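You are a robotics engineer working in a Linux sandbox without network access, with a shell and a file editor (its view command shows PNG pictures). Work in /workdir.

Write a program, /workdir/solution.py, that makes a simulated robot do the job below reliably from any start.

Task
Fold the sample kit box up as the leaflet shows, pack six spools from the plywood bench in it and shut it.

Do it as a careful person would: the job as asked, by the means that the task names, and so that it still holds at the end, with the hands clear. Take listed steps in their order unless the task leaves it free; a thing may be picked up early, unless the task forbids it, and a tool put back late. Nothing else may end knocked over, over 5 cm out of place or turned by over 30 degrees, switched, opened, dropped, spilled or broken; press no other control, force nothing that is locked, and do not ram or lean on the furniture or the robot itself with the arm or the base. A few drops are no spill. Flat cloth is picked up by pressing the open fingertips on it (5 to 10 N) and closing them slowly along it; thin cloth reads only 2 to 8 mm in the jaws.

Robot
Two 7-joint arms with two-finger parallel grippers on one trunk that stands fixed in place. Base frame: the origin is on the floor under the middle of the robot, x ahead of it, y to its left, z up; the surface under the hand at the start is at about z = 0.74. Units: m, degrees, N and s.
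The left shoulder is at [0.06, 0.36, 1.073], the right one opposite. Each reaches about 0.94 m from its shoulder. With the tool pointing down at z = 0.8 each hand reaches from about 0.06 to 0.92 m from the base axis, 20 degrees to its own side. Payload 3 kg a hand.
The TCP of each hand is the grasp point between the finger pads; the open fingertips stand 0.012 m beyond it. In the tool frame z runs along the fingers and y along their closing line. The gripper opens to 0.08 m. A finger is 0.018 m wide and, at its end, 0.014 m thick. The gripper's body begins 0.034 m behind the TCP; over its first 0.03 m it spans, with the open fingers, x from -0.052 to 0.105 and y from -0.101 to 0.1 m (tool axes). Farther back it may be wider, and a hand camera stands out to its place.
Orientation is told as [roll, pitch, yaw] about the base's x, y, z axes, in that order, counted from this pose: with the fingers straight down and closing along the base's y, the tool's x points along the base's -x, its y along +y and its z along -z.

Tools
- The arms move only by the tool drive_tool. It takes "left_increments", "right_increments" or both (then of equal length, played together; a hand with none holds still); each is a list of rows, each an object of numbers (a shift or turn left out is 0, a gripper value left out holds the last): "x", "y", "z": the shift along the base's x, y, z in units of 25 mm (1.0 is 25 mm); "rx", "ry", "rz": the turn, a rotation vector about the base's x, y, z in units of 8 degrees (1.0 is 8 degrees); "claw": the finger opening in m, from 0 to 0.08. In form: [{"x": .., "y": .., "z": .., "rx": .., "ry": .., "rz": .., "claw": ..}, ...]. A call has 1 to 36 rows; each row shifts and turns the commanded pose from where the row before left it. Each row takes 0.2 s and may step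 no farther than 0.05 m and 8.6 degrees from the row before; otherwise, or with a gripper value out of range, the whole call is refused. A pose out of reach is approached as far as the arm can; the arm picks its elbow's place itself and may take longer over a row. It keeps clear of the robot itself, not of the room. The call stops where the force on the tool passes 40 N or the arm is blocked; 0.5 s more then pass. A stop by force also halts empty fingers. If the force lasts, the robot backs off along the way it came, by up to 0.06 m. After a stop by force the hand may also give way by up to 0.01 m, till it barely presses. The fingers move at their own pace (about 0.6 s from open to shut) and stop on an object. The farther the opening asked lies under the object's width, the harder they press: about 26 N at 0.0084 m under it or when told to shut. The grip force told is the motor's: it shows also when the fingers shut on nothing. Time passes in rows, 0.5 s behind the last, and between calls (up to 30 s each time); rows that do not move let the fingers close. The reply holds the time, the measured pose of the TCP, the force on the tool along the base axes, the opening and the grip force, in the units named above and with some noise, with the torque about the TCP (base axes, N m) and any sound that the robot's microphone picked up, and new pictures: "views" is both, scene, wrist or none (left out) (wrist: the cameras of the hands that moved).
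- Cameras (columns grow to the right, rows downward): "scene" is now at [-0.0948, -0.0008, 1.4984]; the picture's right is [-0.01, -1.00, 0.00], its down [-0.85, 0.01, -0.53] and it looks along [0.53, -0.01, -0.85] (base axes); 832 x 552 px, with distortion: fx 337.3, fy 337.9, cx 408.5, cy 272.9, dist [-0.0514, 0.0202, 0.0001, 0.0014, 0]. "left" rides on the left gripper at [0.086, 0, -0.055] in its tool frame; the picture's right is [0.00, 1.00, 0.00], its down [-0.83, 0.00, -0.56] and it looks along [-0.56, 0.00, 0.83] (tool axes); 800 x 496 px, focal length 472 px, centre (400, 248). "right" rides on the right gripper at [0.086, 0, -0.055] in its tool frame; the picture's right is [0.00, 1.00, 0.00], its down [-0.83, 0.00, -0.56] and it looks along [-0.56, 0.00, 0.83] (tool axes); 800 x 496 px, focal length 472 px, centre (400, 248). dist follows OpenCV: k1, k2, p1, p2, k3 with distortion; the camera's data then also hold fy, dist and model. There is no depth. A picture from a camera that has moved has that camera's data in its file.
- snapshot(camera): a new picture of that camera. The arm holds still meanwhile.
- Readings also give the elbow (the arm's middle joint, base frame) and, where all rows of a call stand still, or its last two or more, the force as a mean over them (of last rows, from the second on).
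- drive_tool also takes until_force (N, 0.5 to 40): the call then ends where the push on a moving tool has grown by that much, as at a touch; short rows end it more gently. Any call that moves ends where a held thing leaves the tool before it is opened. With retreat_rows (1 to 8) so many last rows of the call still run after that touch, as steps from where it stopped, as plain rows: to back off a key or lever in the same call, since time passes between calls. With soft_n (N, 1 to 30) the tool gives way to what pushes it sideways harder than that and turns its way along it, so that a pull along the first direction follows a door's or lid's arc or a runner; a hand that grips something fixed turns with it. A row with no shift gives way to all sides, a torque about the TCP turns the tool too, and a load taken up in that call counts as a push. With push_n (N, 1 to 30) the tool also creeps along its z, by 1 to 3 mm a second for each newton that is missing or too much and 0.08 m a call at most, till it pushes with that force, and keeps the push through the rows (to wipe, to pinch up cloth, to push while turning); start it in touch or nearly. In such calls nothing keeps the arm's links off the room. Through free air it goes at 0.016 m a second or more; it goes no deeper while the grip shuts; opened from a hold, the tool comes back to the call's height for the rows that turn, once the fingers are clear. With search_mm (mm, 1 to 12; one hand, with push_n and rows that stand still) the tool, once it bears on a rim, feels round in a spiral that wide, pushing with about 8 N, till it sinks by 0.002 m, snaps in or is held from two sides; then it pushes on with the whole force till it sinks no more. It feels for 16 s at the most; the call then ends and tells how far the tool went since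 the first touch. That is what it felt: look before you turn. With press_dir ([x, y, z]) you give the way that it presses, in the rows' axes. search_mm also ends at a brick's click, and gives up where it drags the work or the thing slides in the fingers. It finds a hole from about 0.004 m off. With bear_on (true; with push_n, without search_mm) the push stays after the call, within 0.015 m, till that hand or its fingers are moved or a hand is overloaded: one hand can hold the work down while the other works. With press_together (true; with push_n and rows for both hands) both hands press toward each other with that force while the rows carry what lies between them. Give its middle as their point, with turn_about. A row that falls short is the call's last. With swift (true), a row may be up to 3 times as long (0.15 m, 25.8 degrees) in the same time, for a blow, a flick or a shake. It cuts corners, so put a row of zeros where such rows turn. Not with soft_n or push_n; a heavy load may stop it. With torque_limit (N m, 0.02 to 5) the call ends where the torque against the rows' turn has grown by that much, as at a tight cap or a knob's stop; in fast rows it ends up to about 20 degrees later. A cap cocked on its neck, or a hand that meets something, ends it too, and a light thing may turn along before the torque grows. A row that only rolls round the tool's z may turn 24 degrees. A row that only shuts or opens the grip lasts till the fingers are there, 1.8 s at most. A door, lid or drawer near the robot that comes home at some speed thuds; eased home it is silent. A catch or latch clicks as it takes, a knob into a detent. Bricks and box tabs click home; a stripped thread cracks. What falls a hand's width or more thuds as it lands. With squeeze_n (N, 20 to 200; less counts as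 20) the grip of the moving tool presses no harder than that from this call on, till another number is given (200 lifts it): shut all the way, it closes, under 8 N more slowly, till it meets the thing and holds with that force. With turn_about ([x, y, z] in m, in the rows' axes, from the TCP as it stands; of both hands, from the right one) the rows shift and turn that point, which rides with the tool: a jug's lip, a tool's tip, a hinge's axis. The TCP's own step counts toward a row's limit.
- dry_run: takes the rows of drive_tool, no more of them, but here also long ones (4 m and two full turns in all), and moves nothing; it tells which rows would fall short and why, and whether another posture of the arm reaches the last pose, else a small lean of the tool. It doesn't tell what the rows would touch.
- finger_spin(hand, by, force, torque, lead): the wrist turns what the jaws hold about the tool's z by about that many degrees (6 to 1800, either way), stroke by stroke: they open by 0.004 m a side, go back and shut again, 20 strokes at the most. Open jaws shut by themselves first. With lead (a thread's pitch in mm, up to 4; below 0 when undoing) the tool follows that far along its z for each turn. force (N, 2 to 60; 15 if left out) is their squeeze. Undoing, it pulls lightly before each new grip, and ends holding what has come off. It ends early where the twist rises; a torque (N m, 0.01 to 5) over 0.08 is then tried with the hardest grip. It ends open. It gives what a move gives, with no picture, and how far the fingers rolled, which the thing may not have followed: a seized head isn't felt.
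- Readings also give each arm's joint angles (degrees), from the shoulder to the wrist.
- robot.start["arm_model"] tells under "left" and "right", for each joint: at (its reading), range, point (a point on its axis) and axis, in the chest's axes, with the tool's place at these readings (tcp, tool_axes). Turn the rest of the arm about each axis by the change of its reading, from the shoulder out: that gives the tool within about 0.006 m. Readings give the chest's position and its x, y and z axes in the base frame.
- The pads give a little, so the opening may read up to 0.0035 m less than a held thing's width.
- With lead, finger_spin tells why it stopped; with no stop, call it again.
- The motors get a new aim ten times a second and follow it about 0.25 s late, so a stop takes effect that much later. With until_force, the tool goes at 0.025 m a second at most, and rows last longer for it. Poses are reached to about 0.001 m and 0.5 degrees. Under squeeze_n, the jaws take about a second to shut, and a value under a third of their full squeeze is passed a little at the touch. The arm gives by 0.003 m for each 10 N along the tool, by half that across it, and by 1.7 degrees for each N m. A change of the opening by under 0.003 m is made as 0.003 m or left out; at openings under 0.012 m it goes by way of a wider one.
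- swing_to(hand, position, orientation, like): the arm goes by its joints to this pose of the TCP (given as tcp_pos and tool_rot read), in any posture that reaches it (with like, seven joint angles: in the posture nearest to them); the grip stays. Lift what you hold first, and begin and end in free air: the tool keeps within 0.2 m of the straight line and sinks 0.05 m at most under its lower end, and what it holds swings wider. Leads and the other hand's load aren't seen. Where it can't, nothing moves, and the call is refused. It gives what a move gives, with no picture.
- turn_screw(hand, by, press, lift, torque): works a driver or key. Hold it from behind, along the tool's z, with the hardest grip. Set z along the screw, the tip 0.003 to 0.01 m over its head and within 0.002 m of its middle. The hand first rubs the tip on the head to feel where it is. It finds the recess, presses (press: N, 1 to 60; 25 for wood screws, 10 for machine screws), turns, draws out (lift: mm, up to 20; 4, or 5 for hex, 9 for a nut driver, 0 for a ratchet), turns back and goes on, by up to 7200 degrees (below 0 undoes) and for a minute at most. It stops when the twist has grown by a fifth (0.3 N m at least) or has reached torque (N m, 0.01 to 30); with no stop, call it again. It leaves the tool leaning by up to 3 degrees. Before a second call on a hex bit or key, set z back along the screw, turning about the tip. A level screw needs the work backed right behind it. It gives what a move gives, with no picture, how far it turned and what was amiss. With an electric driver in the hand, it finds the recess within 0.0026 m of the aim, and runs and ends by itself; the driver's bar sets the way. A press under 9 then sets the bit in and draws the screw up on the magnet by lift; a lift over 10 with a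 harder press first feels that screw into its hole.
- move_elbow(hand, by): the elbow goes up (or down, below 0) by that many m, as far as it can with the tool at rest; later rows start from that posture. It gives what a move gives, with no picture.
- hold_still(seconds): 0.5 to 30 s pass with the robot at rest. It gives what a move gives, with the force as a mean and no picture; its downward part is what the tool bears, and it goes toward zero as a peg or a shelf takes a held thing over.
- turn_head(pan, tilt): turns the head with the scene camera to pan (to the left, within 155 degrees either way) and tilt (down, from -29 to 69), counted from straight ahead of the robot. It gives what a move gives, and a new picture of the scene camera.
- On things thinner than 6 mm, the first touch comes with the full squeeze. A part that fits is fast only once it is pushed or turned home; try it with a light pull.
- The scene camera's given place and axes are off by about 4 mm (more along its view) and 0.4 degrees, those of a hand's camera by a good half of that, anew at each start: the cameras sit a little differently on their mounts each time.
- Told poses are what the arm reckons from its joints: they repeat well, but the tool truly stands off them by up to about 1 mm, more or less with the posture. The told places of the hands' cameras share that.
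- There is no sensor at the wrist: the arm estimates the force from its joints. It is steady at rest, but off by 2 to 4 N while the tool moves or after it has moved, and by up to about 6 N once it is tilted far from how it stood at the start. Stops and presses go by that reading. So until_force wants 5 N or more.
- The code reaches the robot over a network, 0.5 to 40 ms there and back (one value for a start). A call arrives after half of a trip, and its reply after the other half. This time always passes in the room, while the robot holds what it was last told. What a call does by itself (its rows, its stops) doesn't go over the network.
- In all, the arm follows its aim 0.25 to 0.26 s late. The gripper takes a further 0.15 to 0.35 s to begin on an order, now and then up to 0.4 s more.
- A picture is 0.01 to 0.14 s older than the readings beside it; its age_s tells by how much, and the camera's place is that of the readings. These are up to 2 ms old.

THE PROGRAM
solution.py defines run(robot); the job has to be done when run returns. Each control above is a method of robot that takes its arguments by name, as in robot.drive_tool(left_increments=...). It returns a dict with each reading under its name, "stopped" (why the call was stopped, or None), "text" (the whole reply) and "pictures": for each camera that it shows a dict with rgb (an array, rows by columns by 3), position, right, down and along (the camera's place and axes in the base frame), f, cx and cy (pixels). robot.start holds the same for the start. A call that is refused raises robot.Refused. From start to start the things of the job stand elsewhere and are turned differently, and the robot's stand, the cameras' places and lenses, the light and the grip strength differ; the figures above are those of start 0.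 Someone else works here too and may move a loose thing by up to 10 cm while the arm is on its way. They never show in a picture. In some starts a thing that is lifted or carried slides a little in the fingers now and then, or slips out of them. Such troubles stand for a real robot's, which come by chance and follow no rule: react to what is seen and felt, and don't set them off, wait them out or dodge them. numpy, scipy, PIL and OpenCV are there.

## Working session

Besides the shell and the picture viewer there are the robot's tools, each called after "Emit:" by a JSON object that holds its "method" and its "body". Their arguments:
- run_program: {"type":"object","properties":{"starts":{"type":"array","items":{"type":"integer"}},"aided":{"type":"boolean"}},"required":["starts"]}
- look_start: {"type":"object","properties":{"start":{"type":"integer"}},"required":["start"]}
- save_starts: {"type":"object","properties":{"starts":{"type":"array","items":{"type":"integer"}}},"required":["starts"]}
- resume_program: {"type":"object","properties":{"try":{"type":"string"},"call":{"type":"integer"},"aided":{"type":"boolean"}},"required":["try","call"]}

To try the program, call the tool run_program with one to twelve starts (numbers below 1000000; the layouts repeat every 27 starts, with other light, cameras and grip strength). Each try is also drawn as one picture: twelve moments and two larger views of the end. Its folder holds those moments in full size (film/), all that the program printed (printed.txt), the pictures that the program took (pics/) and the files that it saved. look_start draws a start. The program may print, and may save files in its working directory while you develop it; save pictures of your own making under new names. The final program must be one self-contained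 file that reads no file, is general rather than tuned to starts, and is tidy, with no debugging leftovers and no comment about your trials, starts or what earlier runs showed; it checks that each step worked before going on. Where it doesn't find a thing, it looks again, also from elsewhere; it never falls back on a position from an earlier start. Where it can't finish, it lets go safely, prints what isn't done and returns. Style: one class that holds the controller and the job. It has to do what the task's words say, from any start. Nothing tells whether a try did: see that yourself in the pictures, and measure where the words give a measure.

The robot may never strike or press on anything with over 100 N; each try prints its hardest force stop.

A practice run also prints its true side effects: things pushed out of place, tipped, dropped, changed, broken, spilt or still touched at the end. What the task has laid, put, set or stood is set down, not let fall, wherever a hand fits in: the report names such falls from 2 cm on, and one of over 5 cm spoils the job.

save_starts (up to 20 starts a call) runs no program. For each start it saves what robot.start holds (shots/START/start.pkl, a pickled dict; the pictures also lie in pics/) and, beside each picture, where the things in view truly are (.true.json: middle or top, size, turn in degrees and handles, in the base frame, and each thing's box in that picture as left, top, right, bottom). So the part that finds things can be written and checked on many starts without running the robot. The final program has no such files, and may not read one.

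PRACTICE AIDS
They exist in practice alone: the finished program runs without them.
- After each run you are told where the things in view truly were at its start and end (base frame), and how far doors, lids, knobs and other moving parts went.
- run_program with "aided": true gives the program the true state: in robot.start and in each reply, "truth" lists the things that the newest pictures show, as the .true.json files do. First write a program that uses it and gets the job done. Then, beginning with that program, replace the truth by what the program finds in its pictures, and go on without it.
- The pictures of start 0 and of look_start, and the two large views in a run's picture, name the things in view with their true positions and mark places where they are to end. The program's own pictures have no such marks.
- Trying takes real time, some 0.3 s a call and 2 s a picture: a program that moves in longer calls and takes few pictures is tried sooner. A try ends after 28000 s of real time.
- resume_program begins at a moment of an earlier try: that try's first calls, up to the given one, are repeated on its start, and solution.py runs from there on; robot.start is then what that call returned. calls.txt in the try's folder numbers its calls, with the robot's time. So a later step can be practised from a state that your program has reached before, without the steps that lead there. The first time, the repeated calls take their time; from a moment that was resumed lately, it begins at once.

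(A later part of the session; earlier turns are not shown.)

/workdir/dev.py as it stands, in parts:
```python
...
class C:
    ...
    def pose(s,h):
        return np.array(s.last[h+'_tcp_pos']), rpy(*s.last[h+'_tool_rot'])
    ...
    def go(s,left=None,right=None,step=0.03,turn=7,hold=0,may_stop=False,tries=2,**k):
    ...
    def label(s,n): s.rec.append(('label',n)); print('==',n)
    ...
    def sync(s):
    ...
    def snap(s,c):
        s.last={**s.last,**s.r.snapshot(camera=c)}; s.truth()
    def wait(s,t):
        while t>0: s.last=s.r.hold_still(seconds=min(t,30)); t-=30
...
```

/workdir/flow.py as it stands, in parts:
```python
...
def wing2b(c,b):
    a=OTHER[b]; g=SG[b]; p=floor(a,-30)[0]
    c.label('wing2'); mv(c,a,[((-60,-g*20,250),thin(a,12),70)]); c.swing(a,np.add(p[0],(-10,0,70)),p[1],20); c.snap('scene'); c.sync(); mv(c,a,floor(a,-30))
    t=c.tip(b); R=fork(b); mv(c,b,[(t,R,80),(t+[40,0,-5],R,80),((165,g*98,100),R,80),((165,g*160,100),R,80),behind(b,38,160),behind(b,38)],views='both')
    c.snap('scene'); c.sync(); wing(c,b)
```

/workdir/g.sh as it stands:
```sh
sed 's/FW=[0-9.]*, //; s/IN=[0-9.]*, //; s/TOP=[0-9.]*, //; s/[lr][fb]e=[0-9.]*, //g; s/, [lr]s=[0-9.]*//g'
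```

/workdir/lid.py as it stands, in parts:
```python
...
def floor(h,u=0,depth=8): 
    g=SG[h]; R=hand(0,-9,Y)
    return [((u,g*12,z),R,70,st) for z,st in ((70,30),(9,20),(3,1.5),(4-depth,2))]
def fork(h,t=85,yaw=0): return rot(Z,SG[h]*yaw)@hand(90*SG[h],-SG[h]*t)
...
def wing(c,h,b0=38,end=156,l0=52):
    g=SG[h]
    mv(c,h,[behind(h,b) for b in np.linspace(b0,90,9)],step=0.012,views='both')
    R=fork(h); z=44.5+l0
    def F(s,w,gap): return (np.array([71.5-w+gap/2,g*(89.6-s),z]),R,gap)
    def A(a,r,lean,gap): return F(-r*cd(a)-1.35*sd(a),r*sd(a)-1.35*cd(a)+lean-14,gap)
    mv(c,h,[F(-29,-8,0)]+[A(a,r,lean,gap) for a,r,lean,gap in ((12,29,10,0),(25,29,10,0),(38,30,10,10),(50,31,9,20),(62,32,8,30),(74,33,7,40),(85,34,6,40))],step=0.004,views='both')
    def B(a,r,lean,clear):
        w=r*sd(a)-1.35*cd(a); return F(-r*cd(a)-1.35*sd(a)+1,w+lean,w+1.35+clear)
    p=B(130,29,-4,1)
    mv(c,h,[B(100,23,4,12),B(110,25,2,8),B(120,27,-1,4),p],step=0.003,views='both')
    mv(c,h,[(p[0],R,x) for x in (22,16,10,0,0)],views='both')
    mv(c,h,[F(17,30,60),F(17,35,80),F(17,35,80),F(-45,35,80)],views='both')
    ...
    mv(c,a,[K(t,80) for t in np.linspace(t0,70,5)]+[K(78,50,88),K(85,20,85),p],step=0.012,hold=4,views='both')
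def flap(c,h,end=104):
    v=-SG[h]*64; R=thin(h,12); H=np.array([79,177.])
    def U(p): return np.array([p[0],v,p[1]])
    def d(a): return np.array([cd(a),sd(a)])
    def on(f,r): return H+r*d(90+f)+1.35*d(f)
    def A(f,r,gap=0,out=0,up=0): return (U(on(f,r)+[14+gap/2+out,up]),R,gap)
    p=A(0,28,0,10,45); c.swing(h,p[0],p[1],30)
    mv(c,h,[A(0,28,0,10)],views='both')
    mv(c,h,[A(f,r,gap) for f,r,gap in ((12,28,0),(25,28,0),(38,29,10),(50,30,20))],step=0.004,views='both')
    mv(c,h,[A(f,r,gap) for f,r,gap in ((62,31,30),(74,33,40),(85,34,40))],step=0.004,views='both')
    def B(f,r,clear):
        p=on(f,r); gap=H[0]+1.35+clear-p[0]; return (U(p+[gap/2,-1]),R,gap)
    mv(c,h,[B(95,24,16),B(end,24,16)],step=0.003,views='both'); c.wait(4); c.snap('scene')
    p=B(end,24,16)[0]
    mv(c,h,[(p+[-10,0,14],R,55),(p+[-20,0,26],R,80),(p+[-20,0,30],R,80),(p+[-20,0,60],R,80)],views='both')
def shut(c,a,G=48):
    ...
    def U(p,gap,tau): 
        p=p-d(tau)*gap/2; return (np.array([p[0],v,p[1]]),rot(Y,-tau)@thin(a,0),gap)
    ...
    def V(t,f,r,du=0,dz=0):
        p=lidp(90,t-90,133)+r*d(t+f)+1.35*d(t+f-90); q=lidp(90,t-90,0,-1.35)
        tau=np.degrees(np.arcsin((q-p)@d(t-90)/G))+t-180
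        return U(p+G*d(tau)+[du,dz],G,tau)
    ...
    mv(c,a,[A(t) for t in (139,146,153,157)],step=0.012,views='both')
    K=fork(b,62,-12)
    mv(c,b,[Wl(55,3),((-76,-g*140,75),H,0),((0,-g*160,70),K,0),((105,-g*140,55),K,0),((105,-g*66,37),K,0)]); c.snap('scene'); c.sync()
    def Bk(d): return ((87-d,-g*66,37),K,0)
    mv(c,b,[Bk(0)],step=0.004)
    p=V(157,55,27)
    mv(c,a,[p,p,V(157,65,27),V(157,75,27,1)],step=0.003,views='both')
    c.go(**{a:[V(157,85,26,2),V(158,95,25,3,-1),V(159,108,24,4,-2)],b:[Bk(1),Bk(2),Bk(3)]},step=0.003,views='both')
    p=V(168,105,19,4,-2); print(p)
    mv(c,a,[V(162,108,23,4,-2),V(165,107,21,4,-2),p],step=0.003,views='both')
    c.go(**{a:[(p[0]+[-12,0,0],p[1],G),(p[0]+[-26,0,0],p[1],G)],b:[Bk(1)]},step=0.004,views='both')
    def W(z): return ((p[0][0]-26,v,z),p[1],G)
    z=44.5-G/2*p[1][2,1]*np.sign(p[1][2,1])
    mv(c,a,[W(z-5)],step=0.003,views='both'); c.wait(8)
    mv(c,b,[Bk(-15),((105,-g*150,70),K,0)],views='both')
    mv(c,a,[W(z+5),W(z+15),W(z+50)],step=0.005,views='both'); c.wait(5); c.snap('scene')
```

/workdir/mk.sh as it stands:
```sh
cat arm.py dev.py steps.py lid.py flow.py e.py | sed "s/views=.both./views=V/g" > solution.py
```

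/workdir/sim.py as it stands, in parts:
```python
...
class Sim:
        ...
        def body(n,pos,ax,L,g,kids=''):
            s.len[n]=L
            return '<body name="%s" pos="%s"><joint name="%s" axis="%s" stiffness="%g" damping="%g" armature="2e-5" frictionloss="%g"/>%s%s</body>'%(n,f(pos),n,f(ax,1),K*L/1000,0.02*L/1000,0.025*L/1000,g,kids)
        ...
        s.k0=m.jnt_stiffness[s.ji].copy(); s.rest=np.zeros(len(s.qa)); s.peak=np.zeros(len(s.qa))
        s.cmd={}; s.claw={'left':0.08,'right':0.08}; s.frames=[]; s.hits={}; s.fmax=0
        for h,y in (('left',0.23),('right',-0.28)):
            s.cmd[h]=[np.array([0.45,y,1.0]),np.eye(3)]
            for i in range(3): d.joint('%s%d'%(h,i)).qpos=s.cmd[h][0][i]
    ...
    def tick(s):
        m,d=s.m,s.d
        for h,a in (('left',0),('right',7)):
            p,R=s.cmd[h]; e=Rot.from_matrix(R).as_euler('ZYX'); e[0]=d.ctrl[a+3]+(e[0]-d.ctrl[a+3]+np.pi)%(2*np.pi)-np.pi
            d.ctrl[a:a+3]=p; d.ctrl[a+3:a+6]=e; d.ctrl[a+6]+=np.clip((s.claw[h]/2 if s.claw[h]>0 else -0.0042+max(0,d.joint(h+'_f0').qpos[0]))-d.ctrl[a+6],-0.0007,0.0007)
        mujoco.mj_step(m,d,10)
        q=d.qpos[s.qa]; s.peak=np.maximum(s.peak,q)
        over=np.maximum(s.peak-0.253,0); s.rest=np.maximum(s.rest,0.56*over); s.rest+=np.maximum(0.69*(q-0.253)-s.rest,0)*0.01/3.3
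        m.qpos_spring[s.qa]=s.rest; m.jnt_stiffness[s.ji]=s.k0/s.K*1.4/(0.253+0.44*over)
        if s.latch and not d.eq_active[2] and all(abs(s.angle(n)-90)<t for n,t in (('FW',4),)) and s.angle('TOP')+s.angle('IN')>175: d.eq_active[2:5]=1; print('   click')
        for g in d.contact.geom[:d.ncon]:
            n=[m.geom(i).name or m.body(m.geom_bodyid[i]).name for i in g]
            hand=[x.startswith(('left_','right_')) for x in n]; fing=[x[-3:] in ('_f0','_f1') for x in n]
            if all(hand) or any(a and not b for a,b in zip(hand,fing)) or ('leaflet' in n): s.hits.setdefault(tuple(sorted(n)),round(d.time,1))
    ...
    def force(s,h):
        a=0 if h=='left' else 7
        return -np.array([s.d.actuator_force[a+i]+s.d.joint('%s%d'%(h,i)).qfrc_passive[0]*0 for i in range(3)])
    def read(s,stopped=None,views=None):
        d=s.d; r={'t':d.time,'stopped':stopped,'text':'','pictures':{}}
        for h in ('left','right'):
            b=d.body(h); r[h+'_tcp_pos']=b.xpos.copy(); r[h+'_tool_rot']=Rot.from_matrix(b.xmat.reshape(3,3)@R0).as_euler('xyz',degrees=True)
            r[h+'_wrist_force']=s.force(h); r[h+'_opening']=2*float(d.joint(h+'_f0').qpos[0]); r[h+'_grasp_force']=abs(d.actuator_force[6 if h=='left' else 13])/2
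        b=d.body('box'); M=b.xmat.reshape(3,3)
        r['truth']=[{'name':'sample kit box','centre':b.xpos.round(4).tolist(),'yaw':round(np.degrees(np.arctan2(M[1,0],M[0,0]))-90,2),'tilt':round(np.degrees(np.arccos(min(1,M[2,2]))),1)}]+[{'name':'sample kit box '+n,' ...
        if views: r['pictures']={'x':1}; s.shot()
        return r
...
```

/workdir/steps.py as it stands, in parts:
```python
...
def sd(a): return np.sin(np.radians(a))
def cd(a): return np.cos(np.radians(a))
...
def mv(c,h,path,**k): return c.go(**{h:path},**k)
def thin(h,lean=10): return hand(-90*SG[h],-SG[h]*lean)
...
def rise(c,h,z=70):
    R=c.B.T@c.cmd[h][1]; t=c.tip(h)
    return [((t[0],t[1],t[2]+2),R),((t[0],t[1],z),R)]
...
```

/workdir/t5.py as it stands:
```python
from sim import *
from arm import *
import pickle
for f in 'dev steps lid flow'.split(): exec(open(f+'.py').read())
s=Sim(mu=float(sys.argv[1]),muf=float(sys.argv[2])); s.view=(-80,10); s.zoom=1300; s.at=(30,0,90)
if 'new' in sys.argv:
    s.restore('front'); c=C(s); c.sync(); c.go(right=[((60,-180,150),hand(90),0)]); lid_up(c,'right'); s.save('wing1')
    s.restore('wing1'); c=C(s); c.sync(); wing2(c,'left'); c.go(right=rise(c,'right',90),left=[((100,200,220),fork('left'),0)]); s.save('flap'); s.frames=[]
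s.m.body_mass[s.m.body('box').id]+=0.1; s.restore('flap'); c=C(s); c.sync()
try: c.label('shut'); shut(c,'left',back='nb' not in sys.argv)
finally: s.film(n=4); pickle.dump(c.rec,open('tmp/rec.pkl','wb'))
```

```bash
cd /workdir; sed -i "s/,back='nb' not in sys.argv//" t5.py; python3 t5.py 0.5 1.0 | sh g.sh | tail -28; python3 t5.py 0.3 0.6 | sh g.sh | tail -20
```

```text
t303.1 l tip[175.8 -20.  132.5] F[ 0. -0.  0.] o70.0 r tip[-75.2 -86.5  51.7] F[ 3.6 -2.4 13. ] o-1.9  
    BOX [0.3919, -0.0184, 0.7413] -79.67 t0.1, BW=49.6, FLAP=52.5, llw=96.5, rlw=94.8
t309.0 l tip[-40.2 -20.1 132. ] F[ 0.2 -0.3  2.8] o70.1 (r F[ 3. -3. 13.])  
    BOX [0.3913, -0.0181, 0.7413] -79.46 t0.1, BW=90.8, FLAP=52.4, LID=40.4, llw=96.5, rlw=94.8
t310.9 l tip[-68.9 -20.1  89.2] F[-0.8 -0.2  2.6] o69.9 (r F[ 3. -3. 13.])  
    BOX [0.3913, -0.0181, 0.7413] -79.48 t0.1, BW=90.5, FLAP=52.4, LID=65.8, llw=96.5, rlw=94.8
t314.4 r tip[105. -66.  37.] F[0. 0. 0.] o-2.1  
    BOX [0.3912, -0.0181, 0.7413] -79.42 t0.0, BW=90.3, FLAP=52.4, LID=66.2, llw=96.5, rlw=94.8
t315.9 r tip[ 87. -66.  37.] F[-0. -0.  0.] o-2.1  
t318.6 l tip[-44.7 -20.   81.6] F[-2.8  0.2  2.1] o48.4  
    BOX [0.3899, -0.0187, 0.7413] -80.02 t0.0, BW=86.6, FLAP=72.1, LID=70.4, llw=96.5, rlw=94.8
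t320.7 l tip[-31.  -19.2  75. ] F[-17.4   3.4  12.7] o49.2 r tip[ 87.3 -67.1  37.1] F[16.9 -5.2  0.5] o-2.6  
    BOX [0.3915, -0.0177, 0.7413] -80.43 t0.1, BW=86.5, FLAP=100.2, LID=70.7, llw=96.5, rlw=94.8
(array([-31.5338884 , -20.        ,  56.43093013]), array([[-0.        ,  0.97556288,  0.21972041],
       [ 1.        ,  0.        ,  0.        ],
       [-0.        ,  0.21972041, -0.97556288]]), 48)
t322.4 l tip[-34.9 -19.5  59.9] F[-17.5   2.2   9.7] o49.3 (r F[16. -6.  2.])  
    BOX [0.3922, -0.0176, 0.7413] -80.47 t0.1, BW=87.5, FLAP=96.2, LID=79.2, llw=96.5, rlw=94.9
t324.3 l tip[-56.9 -19.8  58.4] F[2.8 1.1 5.5] o49.3 r tip[ 86. -66.  37.] F[-0. -0. -0.] o-2.1  
    BOX [0.3719, -0.0214, 0.7413] -80.2 t0.0, BW=87.7, FLAP=93.5, LID=80.3, llw=96.4, rlw=94.9
t326.4 l tip[-57.7 -19.6  51.7] F[ 1.1  2.1 49.1] o47.0  
    BOX [0.3716, -0.0213, 0.7411] -80.33 t0.2, BW=87.7, FLAP=95.1, LID=85.3, llw=95.2, rlw=93.4
t336.2 r tip[ 105. -150.   70.] F[-0. -0. -0.] o-2.1 (l F[ 1.  9. 48.])  
    BOX [0.3713, -0.0204, 0.7412] -80.97 t0.2, BW=87.7, FLAP=95.9, LID=85.7, llw=95.6, rlw=93.7
t338.9 l tip[-57.5 -20.   89.2] F[ 0. -0.  0.] o48.0  
    BOX [0.3716, -0.0218, 0.7413] -80.94 t0.0, BW=87.8, FLAP=96.1, LID=85.2, llw=96.5, rlw=94.0
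    BOX [0.3716, -0.0218, 0.7413] -80.94 t0.0, BW=87.8, FLAP=96.1, LID=85.2, llw=96.5, rlw=94.0
hits
t315.9 r tip[ 87. -66.  37.] F[-0. -0.  0.] o-2.1  
t318.6 l tip[-44.7 -20.   81.6] F[-2.7  0.1  2.1] o48.4  
    BOX [0.3899, -0.0193, 0.7413] -80.41 t0.0, BW=86.6, FLAP=71.6, LID=70.6, llw=96.5, rlw=94.9
t320.7 l tip[-29.7 -19.4  73.3] F[-10.8   2.6   8.2] o49.7 r tip[ 86.1 -66.6  37.4] F[11.2 -2.8  1.1] o-2.4  
    BOX [0.3908, -0.0186, 0.7413] -80.76 t0.0, BW=87.3, FLAP=105.7, LID=70.3, llw=96.5, rlw=94.9
(array([-31.5338884 , -20.        ,  56.43093013]), array([[-0.        ,  0.97556288,  0.21972041],
       [ 1.        ,  0.        ,  0.        ],
       [-0.        ,  0.21972041, -0.97556288]]), 48)
t322.4 l tip[-33.8 -19.6  59.1] F[-11.7   1.6   7.5] o49.8 (r F[10. -3.  3.])  
    BOX [0.391, -0.0187, 0.7413] -80.94 t0.0, BW=87.5, FLAP=102.2, LID=79.3, llw=96.5, rlw=94.9
t324.3 l tip[-57.  -20.   58.1] F[ 2.7 -0.1  4.6] o48.6 r tip[ 86. -66.  37.] F[-0. -0.  0.] o-2.1  
    BOX [0.3728, -0.0222, 0.7413] -80.98 t0.0, BW=87.7, FLAP=93.8, LID=80.8, llw=96.4, rlw=94.9
t326.4 l tip[-58.  -20.1  51.2] F[ 0.3 -0.2 48. ] o46.7  
    BOX [0.3728, -0.0222, 0.7412] -80.99 t0.2, BW=87.9, FLAP=95.0, LID=85.8, llw=96.4, rlw=94.2
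t336.2 r tip[ 105. -150.   70.] F[-0. -0. -0.] o-2.1 (l F[-0. -1. 47.])  
    BOX [0.3728, -0.0222, 0.7412] -81.09 t0.1, BW=87.9, FLAP=94.7, LID=85.9, llw=98.0, rlw=94.1
t338.9 l tip[-57.6 -20.   89.5] F[-0.1 -0.   0.7] o48.0  
    BOX [0.3816, -0.0195, 0.7413] -80.03 t0.0, BW=86.2, FLAP=61.9, LID=68.4, llw=98.3, rlw=94.4
    BOX [0.3816, -0.0195, 0.7413] -80.03 t0.0, BW=86.2, FLAP=61.9, LID=68.4, llw=98.3, rlw=94.4
hits
```

```bash
cd /workdir; python3 - <<'EOF'
s=open('lid.py').read()
i=s.index("    p=V(168,105,19,4,-2); print(p)")
s=s[:i]+'''    p=V(168,105,19,4,-2)
    mv(c,a,[V(162,108,23,4,-2),V(165,107,21,4,-2),p],step=0.003,views='both')
    c.go(**{a:[(p[0]+[-8,0,0],p[1],G)],b:[Bk(0)]},step=0.003,views='both')
    def W(z,gap=80,tau=0): return U(np.array([-17,z]),gap,tau)
    mv(c,a,[W(59,56,9),W(56,64,6),W(53,72,3),W(51)],step=0.005,views='both')
    mv(c,a,[W(39)],step=0.003,views='both'); c.wait(8)
    mv(c,b,[Bk(-15),((105,-g*150,70),K,0)],views='both')
    mv(c,a,[W(50),W(60),W(100)],step=0.005,views='both'); c.wait(5); c.snap('scene')
'''
open('lid.py','w').write(s)
EOF
python3 t5.py 0.5 1.0 | sh g.sh | tail -18; python3 t5.py 0.3 0.6 | sh g.sh | tail -14;  python3 t5.py 0.15 1.0 | sh g.sh | tail -14
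```

```text
t318.6 l tip[-44.7 -20.   81.6] F[-2.8  0.2  2.1] o48.4  
    BOX [0.3899, -0.0187, 0.7413] -80.02 t0.0, BW=86.6, FLAP=72.1, LID=70.4, llw=96.5, rlw=94.8
t320.7 l tip[-31.  -19.2  75. ] F[-17.4   3.4  12.7] o49.2 r tip[ 87.3 -67.1  37.1] F[16.9 -5.2  0.5] o-2.6  
    BOX [0.3915, -0.0177, 0.7413] -80.43 t0.1, BW=86.5, FLAP=100.2, LID=70.7, llw=96.5, rlw=94.8
t322.4 l tip[-34.9 -19.5  59.9] F[-17.5   2.2   9.7] o49.3 (r F[16. -6.  2.])  
    BOX [0.3922, -0.0176, 0.7413] -80.47 t0.1, BW=87.5, FLAP=96.2, LID=79.2, llw=96.5, rlw=94.9
t323.5 l tip[-38.7 -19.8  58.9] F[4.  1.2 6.9] o49.7 r tip[ 87. -66.  37.] F[-0. -0. -0.] o-2.1  
    BOX [0.3904, -0.018, 0.7413] -80.3 t0.0, BW=89.4, FLAP=95.1, LID=78.1, llw=96.5, rlw=94.9
t324.8 l tip[-56.3 -20.   52.9] F[3.3 0.  5.2] o80.2  
    BOX [0.3896, -0.0184, 0.7413] -80.37 t0.0, BW=88.2, FLAP=93.9, LID=86.9, llw=96.6, rlw=94.7
t326.1 l tip[-56.8 -20.   41.4] F[0.5 0.  6.6] o80.0  
    BOX [0.3896, -0.0184, 0.7413] -80.36 t0.0, BW=88.5, FLAP=86.2, LID=94.4, llw=96.6, rlw=94.7
t335.9 r tip[ 105. -150.   70.] F[-0. -0. -0.] o-2.1  
    BOX [0.3896, -0.0184, 0.7413] -80.37 t0.0, BW=88.5, FLAP=86.2, LID=94.5, llw=96.8, rlw=94.8
t339.0 l tip[-57. -20. 100.] F[ 0. -0.  0.] o80.0  
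    BOX [0.3896, -0.0184, 0.7413] -80.37 t0.0, BW=88.4, FLAP=86.2, LID=94.5, llw=96.7, rlw=94.7
    BOX [0.3896, -0.0184, 0.7413] -80.37 t0.0, BW=88.4, FLAP=86.2, LID=94.5, llw=96.7, rlw=94.7
hits
t322.4 l tip[-33.8 -19.6  59.1] F[-11.7   1.6   7.5] o49.8 (r F[10. -3.  3.])  
    BOX [0.391, -0.0187, 0.7413] -80.94 t0.0, BW=87.5, FLAP=102.2, LID=79.3, llw=96.5, rlw=94.9
t323.5 l tip[-38.9 -20.   58.1] F[3.  0.  4.7] o49.4 r tip[ 87. -66.  37.] F[ 0.  0. -0.] o-2.1  
    BOX [0.3899, -0.019, 0.7413] -80.89 t0.0, BW=88.7, FLAP=95.1, LID=79.4, llw=96.5, rlw=94.9
t324.8 l tip[-56.4 -20.   52.4] F[ 2.6 -0.   4. ] o80.2  
    BOX [0.3854, -0.02, 0.7413] -81.04 t0.0, BW=88.2, FLAP=94.3, LID=87.0, llw=96.4, rlw=94.8
t326.1 l tip[-56.9 -20.   41.5] F[-0.1 -0.   7.1] o80.0  
    BOX [0.3853, -0.02, 0.7413] -81.02 t0.0, BW=88.5, FLAP=87.6, LID=94.5, llw=96.4, rlw=94.8
t335.9 r tip[ 105. -150.   70.] F[-0. -0. -0.] o-2.1  
    BOX [0.3853, -0.02, 0.7413] -81.02 t0.0, BW=88.4, FLAP=87.6, LID=94.5, llw=96.5, rlw=94.9
t339.0 l tip[-57. -20. 100.] F[ 0. -0.  0.] o80.0  
    BOX [0.3853, -0.02, 0.7413] -81.01 t0.0, BW=88.5, FLAP=87.6, LID=94.5, llw=96.5, rlw=94.9
    BOX [0.3853, -0.02, 0.7413] -81.01 t0.0, BW=88.5, FLAP=87.6, LID=94.5, llw=96.5, rlw=94.9
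hits
t322.4 l tip[-35.  -19.5  59.7] F[-17.6   2.2   8.9] o49.1 (r F[17. -7.  2.])  
    BOX [0.3924, -0.0177, 0.7413] -80.56 t0.0, BW=87.6, FLAP=95.7, LID=79.4, llw=96.5, rlw=94.9
t323.5 l tip[-39.  -19.9  58.2] F[2.6 0.7 4.9] o49.5 r tip[ 87. -66.  37.] F[-0. -0. -0.] o-2.1  
    BOX [0.3893, -0.0184, 0.7413] -80.32 t0.0, BW=87.8, FLAP=93.8, LID=80.3, llw=96.5, rlw=95.0
t324.8 l tip[-56.5 -20.   52.1] F[ 2.2 -0.1  3.1] o80.1  
    BOX [0.3888, -0.0186, 0.7413] -80.25 t0.0, BW=88.2, FLAP=93.5, LID=87.5, llw=96.4, rlw=95.0
t326.1 l tip[-56.9 -20.   41.4] F[-0.3 -0.1  6.6] o80.0  
    BOX [0.3888, -0.0186, 0.7413] -80.25 t0.0, BW=88.5, FLAP=86.5, LID=94.5, llw=96.5, rlw=95.0
t335.9 r tip[ 105. -150.   70.] F[-0. -0. -0.] o-2.1  
    BOX [0.3888, -0.0186, 0.7413] -80.25 t0.0, BW=88.4, FLAP=86.5, LID=94.6, llw=96.6, rlw=95.0
t339.0 l tip[-57. -20. 100.] F[ 0. -0.  0.] o80.0  
    BOX [0.3888, -0.0186, 0.7413] -80.25 t0.0, BW=88.4, FLAP=86.3, LID=94.5, llw=96.5, rlw=95.1
    BOX [0.3888, -0.0186, 0.7413] -80.25 t0.0, BW=88.4, FLAP=86.2, LID=94.5, llw=96.5, rlw=95.1
hits
```

```bash
cd /workdir; cat > e.py <<'EOF'
V='both'
def run(robot):
    c=C(robot,(0.398,-0.017),8)
    try:
        h='right'; v=64; R=thin(h,12); H=np.array([79,177.]); end=104
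        def U(p): return np.array([p[0],v,p[1]])
        def d(a): return np.array([cd(a),sd(a)])
        def on(f,r): return H+r*d(90+f)+1.35*d(f)
        def B(f,r,clear):
            p=on(f,r); gap=H[0]+1.35+clear-p[0]; return (U(p+[gap/2,-1]),R,gap)
        mv(c,h,[B(95,24,16),B(end,24,16)],step=0.003,views='both'); c.wait(4); c.snap('scene')
        p=B(end,24,16)[0]
        mv(c,h,[(p+[-10,0,14],R,55),(p+[-20,0,26],R,80),(p+[-20,0,30],R,80),(p+[-20,0,60],R,80)],views='both')
        wing2b(c,'left')
        c.label('shut'); c.go(right=rise(c,'right',90),left=[((100,200,220),fork('left'),0)]); c.snap('scene'); c.sync(); shut(c,'left')
    except Abort: print('abort')
EOF
sh mk.sh; python3 -c "import solution"
```

```text
(no output)
```

Emit:
{"method": "resume_program", "body": {"try": "035_start0", "call": 116, "aided": true}}

```text
start 0: the program ran to its end; ended at 327 s after 14 calls; force stops 1, the hardest at 40 N; side effects: kit box is still touched; kit box left dust is still touched; picture: runs/041_start0/film.png
truly, at the start (base frame, m): sample kit box middle [0.395, -0.022, 0.741], turned -84.0 degrees; spool middle [0.489, 0.175, 0.752], turned -54.0 degrees; sample kit box inside top [0.397, -0.022, 0.743], turned -84.0 degrees; spool middle [0.514, -0.206, 0.752], turned 40.0 degrees; spool middle [0.347, -0.218, 0.752], turned -11.0 degrees; spool middle [0.319, 0.225, 0.752], turned -96.0 degrees; spool middle [0.241, 0.185, 0.752], turned -72.0 degrees; spool middle [0.353, -0.297, 0.752], turned 38.0 degrees; sample kit box left lid wing middle [0.568, 0.102, 0.741], turned to 0.0 degrees (shut 90.0, open 0.0); sample kit box left back ear middle [0.476, 0.102, 0.741], turned to 0.0 degrees (shut 90.0, open 0.0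); sample kit box right lid wing middle [0.589, -0.109, 0.741], turned to 0.0 degrees (shut 90.0, open 0.0); sample kit box right back ear middle [0.499, -0.128, 0.741], turned to 0.0 degrees (shut 90.0, open 0.0); sample kit box left side middle [0.383, 0.093, 0.741], turned to 0.0 degrees (shut 90.0, open 0.0); sample kit box lid middle [0.576, -0.004, 0.741], turned to 0.0 degrees (shut 90.0, open 0.0); sample kit box back wall middle [0.488, -0.013, 0.741], turned to -0.0 degrees (shut 90.0, open 0.0); sample kit box right side middle [0.407, -0.137, 0.741], turned to 0.0 degrees (shut 90.0, open 0.0)
truly, at the end (base frame, m): sample kit box middle [0.385, -0.042, 0.741], turned -77.0 degrees; sample kit box inside top [0.387, -0.041, 0.743], turned -77.0 degrees; spool middle [0.347, -0.218, 0.752], turned -11.0 degrees; spool middle [0.319, 0.225, 0.752], turned -96.0 degrees; spool middle [0.241, 0.185, 0.752], turned -72.0 degrees; spool middle [0.353, -0.297, 0.752], turned 38.0 degrees; sample kit box left lid wing middle [0.451, 0.07, 0.853], turned to 77.6 degrees (shut 90.0, open 0.0); sample kit box front wall middle [0.315, -0.058, 0.763], turned to 89.3 degrees (shut 90.0, open 0.0); sample kit box wall top middle [0.318, -0.057, 0.785], turned to 89.5 degrees (shut 90.0, open 0.0); sample kit box left side middle [0.364, 0.05, 0.763], turned to 90.4 degrees (shut 90.0, open 0.0); sample kit box left back ear middle [0.436, 0.042, 0.763], turned to 88.3 degrees (shut 90.0, open 0.0); sample kit box back wall middle [0.463, -0.023, 0.762], turned to 68.3 degrees (shut 90.0, open 0.0); sample kit box lid middle [0.487, -0.018, 0.846], turned to 6.9 degrees (shut 90.0, open 0.0); sample kit box right side middle [0.407, -0.133, 0.763], turned to 89.2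 degrees (shut 90.0, open 0.0); sample kit box lid flap middle [0.491, -0.017, 0.921], turned to 64.0 degrees (shut 90.0, open 0.0); sample kit box right lid wing middle [0.493, -0.109, 0.853], turned to 85.2 degrees (shut 90.0, open 0.0)
truly, parts that move: sample kit box left lid wing turns from 90 (shut) to 0 (open) degrees: 0 at the start, -0.3 to 78.8 on the way, 77.6 at the end; sample kit box left back ear turns from 90 (shut) to 0 (open) degrees: 0 at the start, 0 to 90 on the way, 88.3 at the end; sample kit box right lid wing turns from 90 (shut) to 0 (open) degrees: 0 at the start, 0 to 85.3 on the way, 85.2 at the end; sample kit box right back ear turns from 90 (shut) to 0 (open) degrees: 0 at the start, 0 to 88.9 on the way, 85.8 at the end; sample kit box left side turns from 90 (shut) to 0 (open) degrees: 0 at the start, 0 to 90.5 on the way, 90.4 at the end; sample kit box lid turns from 90 (shut) to 0 (open) degrees: 0 at the start, 0 to 10.6 on the way, 6.9 at the end; sample kit box back wall turns from 90 (shut) to 0 (open) degrees: -0 at the start, -0 to 90.6 on the way, 68.3 at the end; sample kit box right side turns from 90 (shut) to 0 (open) degrees: 0 at the start, 0 to 89.3 on the way, 89.2 at the end
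t300.9 r tip[ 76.2  64.1 171.6] F[1.  1.  5.4] o41.9 56 cam/l7
    BOX [0.39, -0.011, 0.742] -87.0 t0, BW=81.2, FLAP=112.7, LID=8.9, TOP=89.5, lbe=89.0, llw=5.1, ls=90.5, rlw=85.3
    BOX [0.39, -0.011, 0.741] -87.0 t0, BW=81.1, FLAP=112.9, LID=9.0, TOP=89.5, lbe=89.0, llw=4.8, ls=90.5, rlw=85.3
t306.8 r tip[ 55.4  63.1 229.3] F[-0.8  0.2 -0.1] o80.0 92 cam/l7
    BOX [0.393, -0.013, 0.742] -85.0 t0, BW=81.5, FLAP=64.3, LID=8.0, TOP=89.5, lbe=89.0, llw=2.9, ls=90.5, rlw=85.3
== wing2
t308.3 r tip[-60.2 -19.8 247.9] F[ 0.4  1.3 -0.5] o70.1 (l F[ 6. -1.  5.]) 206 cam/l7
t311.6 r tip[-40.3 -12.4 140.3] F[ 0.1  0.6 -0.1] o70.1 134 l7/hand
   like [-44.  20.  87. 149. -52.  33.  79.] got [-44.6, 17.8, 87.7, 149.8, -49.3, 30.8, 77.1]
    BOX [0.396, -0.015, 0.742] -84.0 t0, FLAP=64.3, FW=89.3, IN=89.5, LID=7.4, TOP=89.5, llw=1.5, ls=90.5, rs=89.2
t315.2 r tip[-29.3 -11.9   4.1] F[-3.9 -6.2 24.1] o69.8 110 hand/l7
t318.7 l tip[170.2 112.7  62.8] F[3.5 1.8 1.2] o0.0 (r F[-3. -4. 23.]) 136 hand/l7
    BOX [0.397, -0.015, 0.741] -83.0 t0, BW=47.1, FW=89.3, IN=89.5, TOP=89.5, lbe=86.8, llw=1.2, ls=90.5, rbe=85.7, rs=89.2
    BOX [0.397, -0.015, 0.741] -83.0 t0, BW=47.5, FW=89.3, IN=89.5, TOP=89.5, lbe=86.9, llw=1.2, ls=90.5, rbe=85.8, rs=89.2
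t321.3 l tip[ 80.9 111.6  96. ] F[ 7.7 -0.3  3.7] o0.0 (r F[-3. -5. 23.]) 137 hand/l7
    BOX [0.397, -0.015, 0.741] -83.0 t0, BW=90.6, FW=89.3, IN=89.5, LID=5.7, TOP=89.5, lbe=90.0, llw=2.4, ls=90.5, rs=89.2
t325.0 l tip[67.2 97.4 95.8] F[6.5 5.2 3.7] o40.0 (r F[-3. -4. 24.]) 121 hand/l7
    BOX [0.396, -0.015, 0.741] -83.0 t0, BW=90.1, FLAP=64.2, FW=89.3, IN=89.5, LID=10.6, TOP=89.5, lbe=89.6, llw=77.8, ls=90.5
STOP stopped in row 8 (right hand): the force on the tool passed its limit at 40 N (the readings are from after the stop); the commanded pose is now the measured one
t327.2 l tip[65.1 81.9 95.9] F[ 4.3 -0.7  2. ] o25.3 r tip[-29.8 -12.4   4.5] F[ 0.1 -1.5 -0.5] o69.8 106 hand/l7
    BOX [0.386, -0.041, 0.741] -77.0 t0, BW=68.7, FW=89.3, IN=89.5, LID=7.1, TOP=89.5, lbe=88.3, llw=78.8, ls=90.4, rs=89.2
      left wrist [ 58. 293. 201.] elbow [-48. 440. 550.] q [-24.  36.  35. 142. 100.  65.   4.]
      right wrist [-44. -97. 224.] elbow [-133. -295.  552.] q [ -5.  36.  42. 139. -83.  27. 104.]
    BOX [0.385, -0.042, 0.741] -77.0 t0, BW=68.3, FW=89.3, IN=89.5, LID=6.9, TOP=89.5, lbe=88.3, llw=77.6, ls=90.4, rs=89.2
abort
```

```bash
cd /workdir; python3 - <<'EOF'
s=open('lid.py').read()
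s=s.replace("p=B(130,29,-4,1)","p=B(130,23,0,3)").replace("[B(100,23,4,12),B(110,25,2,8),B(120,27,-1,4),p]","[B(100,22,5,14),B(110,22,4,10),B(120,23,2,6),p]").replace("for x in (22,16,10,0,0)","for x in (18,13,8,0,0)")
s=s.replace("def flap(c,h,end=104)","def flap(c,h,end=96)").replace("[B(95,24,16),B(end,24,16)]","[B(90,24,16),B(end,24,16)]")
open('lid.py','w').write(s)
s=open('sim.py').read()
s=s.replace("        for g in d.contact.geom[:d.ncon]:","        s.fmax=max(s.fmax,*[np.linalg.norm(s.force(h)) for h in s.cmd])\n        for g in d.contact.geom[:d.ncon]:")
s=s.replace("'text':'',","'text':'PEAK %d'%s.fmax if s.fmax>24 else '',").replace("        for h in ('left','right'):\n            b=d.body(h)","        s.fmax=0\n        for h in ('left','right'):\n            b=d.body(h)")
open('sim.py','w').write(s)
EOF
tail -8 runs/041_start0/calls.txt; (python3 t5.py 0.5 1.0 new | sh g.sh > tmp/o1.txt; sed -n '26,33p' tmp/o1.txt; grep -n PEAK tmp/o1.txt;  tail -4 tmp/o1.txt)
cat > e.py <<'EOF'
V='both'
def run(robot):
    c=C(robot,(0.396,-0.015),7); h='left'; g=1
    try:
        c.cmd['right']=c.w(*floor('right',-30)[-1][:2]); c.cmd['right']=c.pose('right')
        R=fork(h); z=44.5+52
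        def F(s,w,gap): return (np.array([71.5-w+gap/2,g*(89.6-s),z]),R,gap)
        def B(a,r,lean,clear):
            w=r*sd(a)-1.35*cd(a); return F(-r*cd(a)-1.35*sd(a)+1,w+lean,w+1.35+clear)
        p=B(130,23,0,3)
        mv(c,h,[B(100,22,5,14),B(110,22,4,10),B(120,23,2,6),p],step=0.003,views='both')
        mv(c,h,[(p[0],R,x) for x in (18,13,8,0,0)],views='both')
        mv(c,h,[F(17,30,60),F(17,35,80),F(17,35,80),F(-45,35,80)],views='both')
        c.label('shut'); c.go(right=rise(c,'right',90),left=[((100,200,220),fork('left'),0)]); c.snap('scene'); c.sync(); shut(c,'left')
    except Abort: print('abort')
EOF
sh mk.sh; python3 -c "import solution"
```

```text
123 311.6 s snapshot
124 315.2 s drive_tool
125 318.7 s drive_tool
126 318.7 s snapshot
127 321.3 s drive_tool
128 325.0 s drive_tool
129 327.2 s drive_tool
130 327.2 s snapshot
t223.9 r tip[ 66.4 -94.8  95.5] F[ 3.8 -4.3 -2.8] o39.4 (l F[-3.  2. 21.])  
    BOX [0.3918, -0.0154, 0.7413] -81.08 t0.1, BW=90.7, LID=6.5, rlw=77.0
t226.2 r tip[ 64.8 -77.   96.6] F[  2.3 -10.6   0.1] o22.5 (l F[-1.  6. 21.])  
    BOX [0.3932, -0.0147, 0.7413] -80.4 t0.1, BW=87.9, LID=7.3, rlw=117.9
t227.7 r tip[ 66.4 -77.9  96.7] F[  9.7 -14.8   0.8] o11.7 (l F[-3. 12. 21.]) PEAK 24 
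    BOX [0.394, -0.0166, 0.7413] -80.25 t0.1, BW=91.0, LID=3.5, rlw=136.7
t229.4 r tip[  76.5 -134.6   96.5] F[ 0.  0. -0.] o80.0 (l F[-1.  4. 21.]) PEAK 24 
    BOX [0.3945, -0.018, 0.7412] -80.46 t0.0, BW=49.6, LID=-0.6, rlw=71.1
1:t187.3 r tip[  60. -180.  150.] F[ 0.1 -0.1 -0. ] o-2.1 PEAK 33 
30:t227.7 r tip[ 66.4 -77.9  96.7] F[  9.7 -14.8   0.8] o11.7 (l F[-3. 12. 21.]) PEAK 24 
32:t229.4 r tip[  76.5 -134.6   96.5] F[ 0.  0. -0.] o80.0 (l F[-1.  4. 21.]) PEAK 24 
71:t282.9 l tip[66.6 95.1 95.5] F[ 4.7  6.2 -2.9] o39.2 (r F[-3. -3. 23.]) PEAK 24 
73:t285.2 l tip[64.8 77.3 96. ] F[ 2.2 12.5 -1.5] o22.5 (r F[  3. -12.  21.]) PEAK 28 
75:t286.7 l tip[66.3 75.1 96.3] F[ 9.5  0.6 -0.3] o3.2 (r F[-8. -7. 21.]) PEAK 24 
95:t320.7 l tip[-31.1 -19.5  75.8] F[-18.4   2.4  15. ] o49.3 r tip[ 88.4 -66.3  37.2] F[21.5 -1.8  0.5] o-2.8 PEAK 26 
97:t322.4 l tip[-35.2 -19.5  60.9] F[-19.1   2.5  12.4] o49.2 (r F[22. -2.  2.]) PEAK 24 
t339.0 l tip[-56.7 -20.  100.6] F[ 1.2 -0.1  1.6] o80.1  
    BOX [0.3719, -0.0145, 0.7413] -82.14 t0.0, BW=87.4, FLAP=53.9, LID=55.0, llw=93.5, rlw=35.7
    BOX [0.3719, -0.0145, 0.7413] -82.14 t0.0, BW=87.4, FLAP=53.9, LID=55.0, llw=93.5, rlw=35.7
hits left_body/right_body@185.8 right_body/rlw@309.4
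```

```bash
cd /workdir; python3 - <<'EOF'
s=open('lid.py').read()
s=s.replace("p=B(130,23,0,3)","p=B(145,23,0,0)").replace("B(120,23,2,6),p]","B(120,23,3,6),B(130,23,2,2),B(138,23,1,0),p]").replace("for x in (18,13,8,0,0)","for x in (10,0,0)")
open('lid.py','w').write(s)
s=open('e.py').read()
s=s.replace("p=B(130,23,0,3)","p=B(145,23,0,0)").replace("B(120,23,2,6),p]","B(120,23,3,6),B(130,23,2,2),B(138,23,1,0),p]").replace("for x in (18,13,8,0,0)","for x in (10,0,0)")
open('e.py','w').write(s)
EOF
sh mk.sh; python3 -c "import solution"
```

```text
(no output)
```

Emit:
{"method": "resume_program", "body": {"try": "041_start0", "call": 128, "aided": true}}

```text
start 0: the program crashed; ended at 349 s after 9 calls; force stops 0; side effects: none; picture: runs/042_start0/film.png
truly, at the start (base frame, m): sample kit box middle [0.395, -0.022, 0.741], turned -84.0 degrees; spool middle [0.489, 0.175, 0.752], turned -54.0 degrees; sample kit box inside top [0.397, -0.022, 0.743], turned -84.0 degrees; spool middle [0.514, -0.206, 0.752], turned 40.0 degrees; spool middle [0.347, -0.218, 0.752], turned -11.0 degrees; spool middle [0.319, 0.225, 0.752], turned -96.0 degrees; spool middle [0.241, 0.185, 0.752], turned -72.0 degrees; spool middle [0.353, -0.297, 0.752], turned 38.0 degrees; sample kit box left lid wing middle [0.568, 0.102, 0.741], turned to 0.0 degrees (shut 90.0, open 0.0); sample kit box left back ear middle [0.476, 0.102, 0.741], turned to 0.0 degrees (shut 90.0, open 0.0); sample kit box right lid wing middle [0.589, -0.109, 0.741], turned to 0.0 degrees (shut 90.0, open 0.0); sample kit box right back ear middle [0.499, -0.128, 0.741], turned to 0.0 degrees (shut 90.0, open 0.0); sample kit box left side middle [0.383, 0.093, 0.741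], turned to 0.0 degrees (shut 90.0, open 0.0); sample kit box lid middle [0.576, -0.004, 0.741], turned to 0.0 degrees (shut 90.0, open 0.0); sample kit box back wall middle [0.488, -0.013, 0.741], turned to -0.0 degrees (shut 90.0, open 0.0); sample kit box right side middle [0.407, -0.137, 0.741], turned to 0.0 degrees (shut 90.0, open 0.0)
truly, at the end (base frame, m): sample kit box middle [0.388, -0.024, 0.741], turned -77.0 degrees; spool middle [0.489, 0.175, 0.752], turned -54.0 degrees; sample kit box inside top [0.39, -0.023, 0.743], turned -77.0 degrees; spool middle [0.514, -0.206, 0.752], turned 40.0 degrees; spool middle [0.347, -0.218, 0.752], turned -11.0 degrees; spool middle [0.319, 0.225, 0.752], turned -96.0 degrees; spool middle [0.241, 0.185, 0.752], turned -72.0 degrees; spool middle [0.353, -0.297, 0.752], turned 38.0 degrees; sample kit box lid flap middle [0.563, 0.017, 0.89], turned to 63.9 degrees (shut 90.0, open 0.0); sample kit box right front ear middle [0.336, -0.104, 0.763], turned to 89.5 degrees (shut 90.0, open 0.0); sample kit box right side middle [0.409, -0.115, 0.763], turned to 89.2 degrees (shut 90.0, open 0.0); sample kit box wall top middle [0.321, -0.039, 0.785], turned to 89.5 degrees (shut 90.0, open 0.0); sample kit box front wall middle [0.318, -0.04, 0.763], turned to 89.3 degrees (shut 90.0, open 0.0); sample kit box inner wall middle [0.325, -0.038, 0.763], turned to 89.5 degrees (shut 90.0, open 0.0); sample kit box lid middle [0.528, 0.009, 0.824], turned to 4.7 degrees (shut 90.0, open 0.0); sample kit box right lid wing middle [0.538, -0.082, 0.836], turned to 85.2 degrees (shut 90.0, open 0.0)
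truly, parts that move: sample kit box left lid wing turns from 90 (shut) to 0 (open) degrees: 0 at the start, 0 to 172 on the way, 100.8 at the end; sample kit box left back ear turns from 90 (shut) to 0 (open) degrees: 0 at the start, 0 to 90 on the way, 86.7 at the end; sample kit box right lid wing turns from 90 (shut) to 0 (open) degrees: 0 at the start, 0 to 85.3 on the way, 85.2 at the end; sample kit box right back ear turns from 90 (shut) to 0 (open) degrees: 0 at the start, 0 to 85.8 on the way, 85.5 at the end; sample kit box left side turns from 90 (shut) to 0 (open) degrees: 0 at the start, 0 to 90.5 on the way, 90.4 at the end; sample kit box lid turns from 90 (shut) to 0 (open) degrees: 0 at the start, 0 to 10.6 on the way, 4.7 at the end; sample kit box back wall turns from 90 (shut) to 0 (open) degrees: -0 at the start, -0 to 90.6 on the way, 45.6 at the end; sample kit box right side turns from 90 (shut) to 0 (open) degrees: 0 at the start, 0 to 89.2 on the way, 89.2 at the end
.5] F[0.7 0.7 0.3] o0.0 274 hand/cap
   like [-61.  24.  93. 125. -28.  59. -30.] got [-61.1, 23.2, 92.8, 125.3, -27.5, 59.0, -30.2]
t348.9 l tip[175.6 -20.6 202.5] F[0.  1.5 1.5] o69.8 163 hand/cap
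Traceback (most recent call last):
  File "solution.py", line 403, in run
    c.label('shut'); c.go(right=rise(c,'right',90),left=[((100,200,220),fork('left'),0)]); c.snap('scene'); c.sync(); shut(c,'left')
                                                                                                                      ~~~~^^^^^^^^^^
  File "solution.py", line 357, in shut
    c.go(**{a:[A(50,25)],b:[Wl(60),Wl(54,2),Wl(47,2)]},views=V)
    ~~~~^^^^^^^^^^^^^^^^^^^^^^^^^^^^^^^^^^^^^^^^^^^^^^^^^^^^^^^
  File "solution.py", line 134, in go
    s.last=s.r.drive_tool(**{h+'_increments':r[a:a+36] for h,r in rows.items()},**kk)
           ~~~~~~~~~~~~~~^^^^^^^^^^^^^^^^^^^^^^^^^^^^^^^^^^^^^^^^^^^^^^^^^^^^^^^^^^^^
AttributeError: 'function' object has no attribute 'tolist'
```

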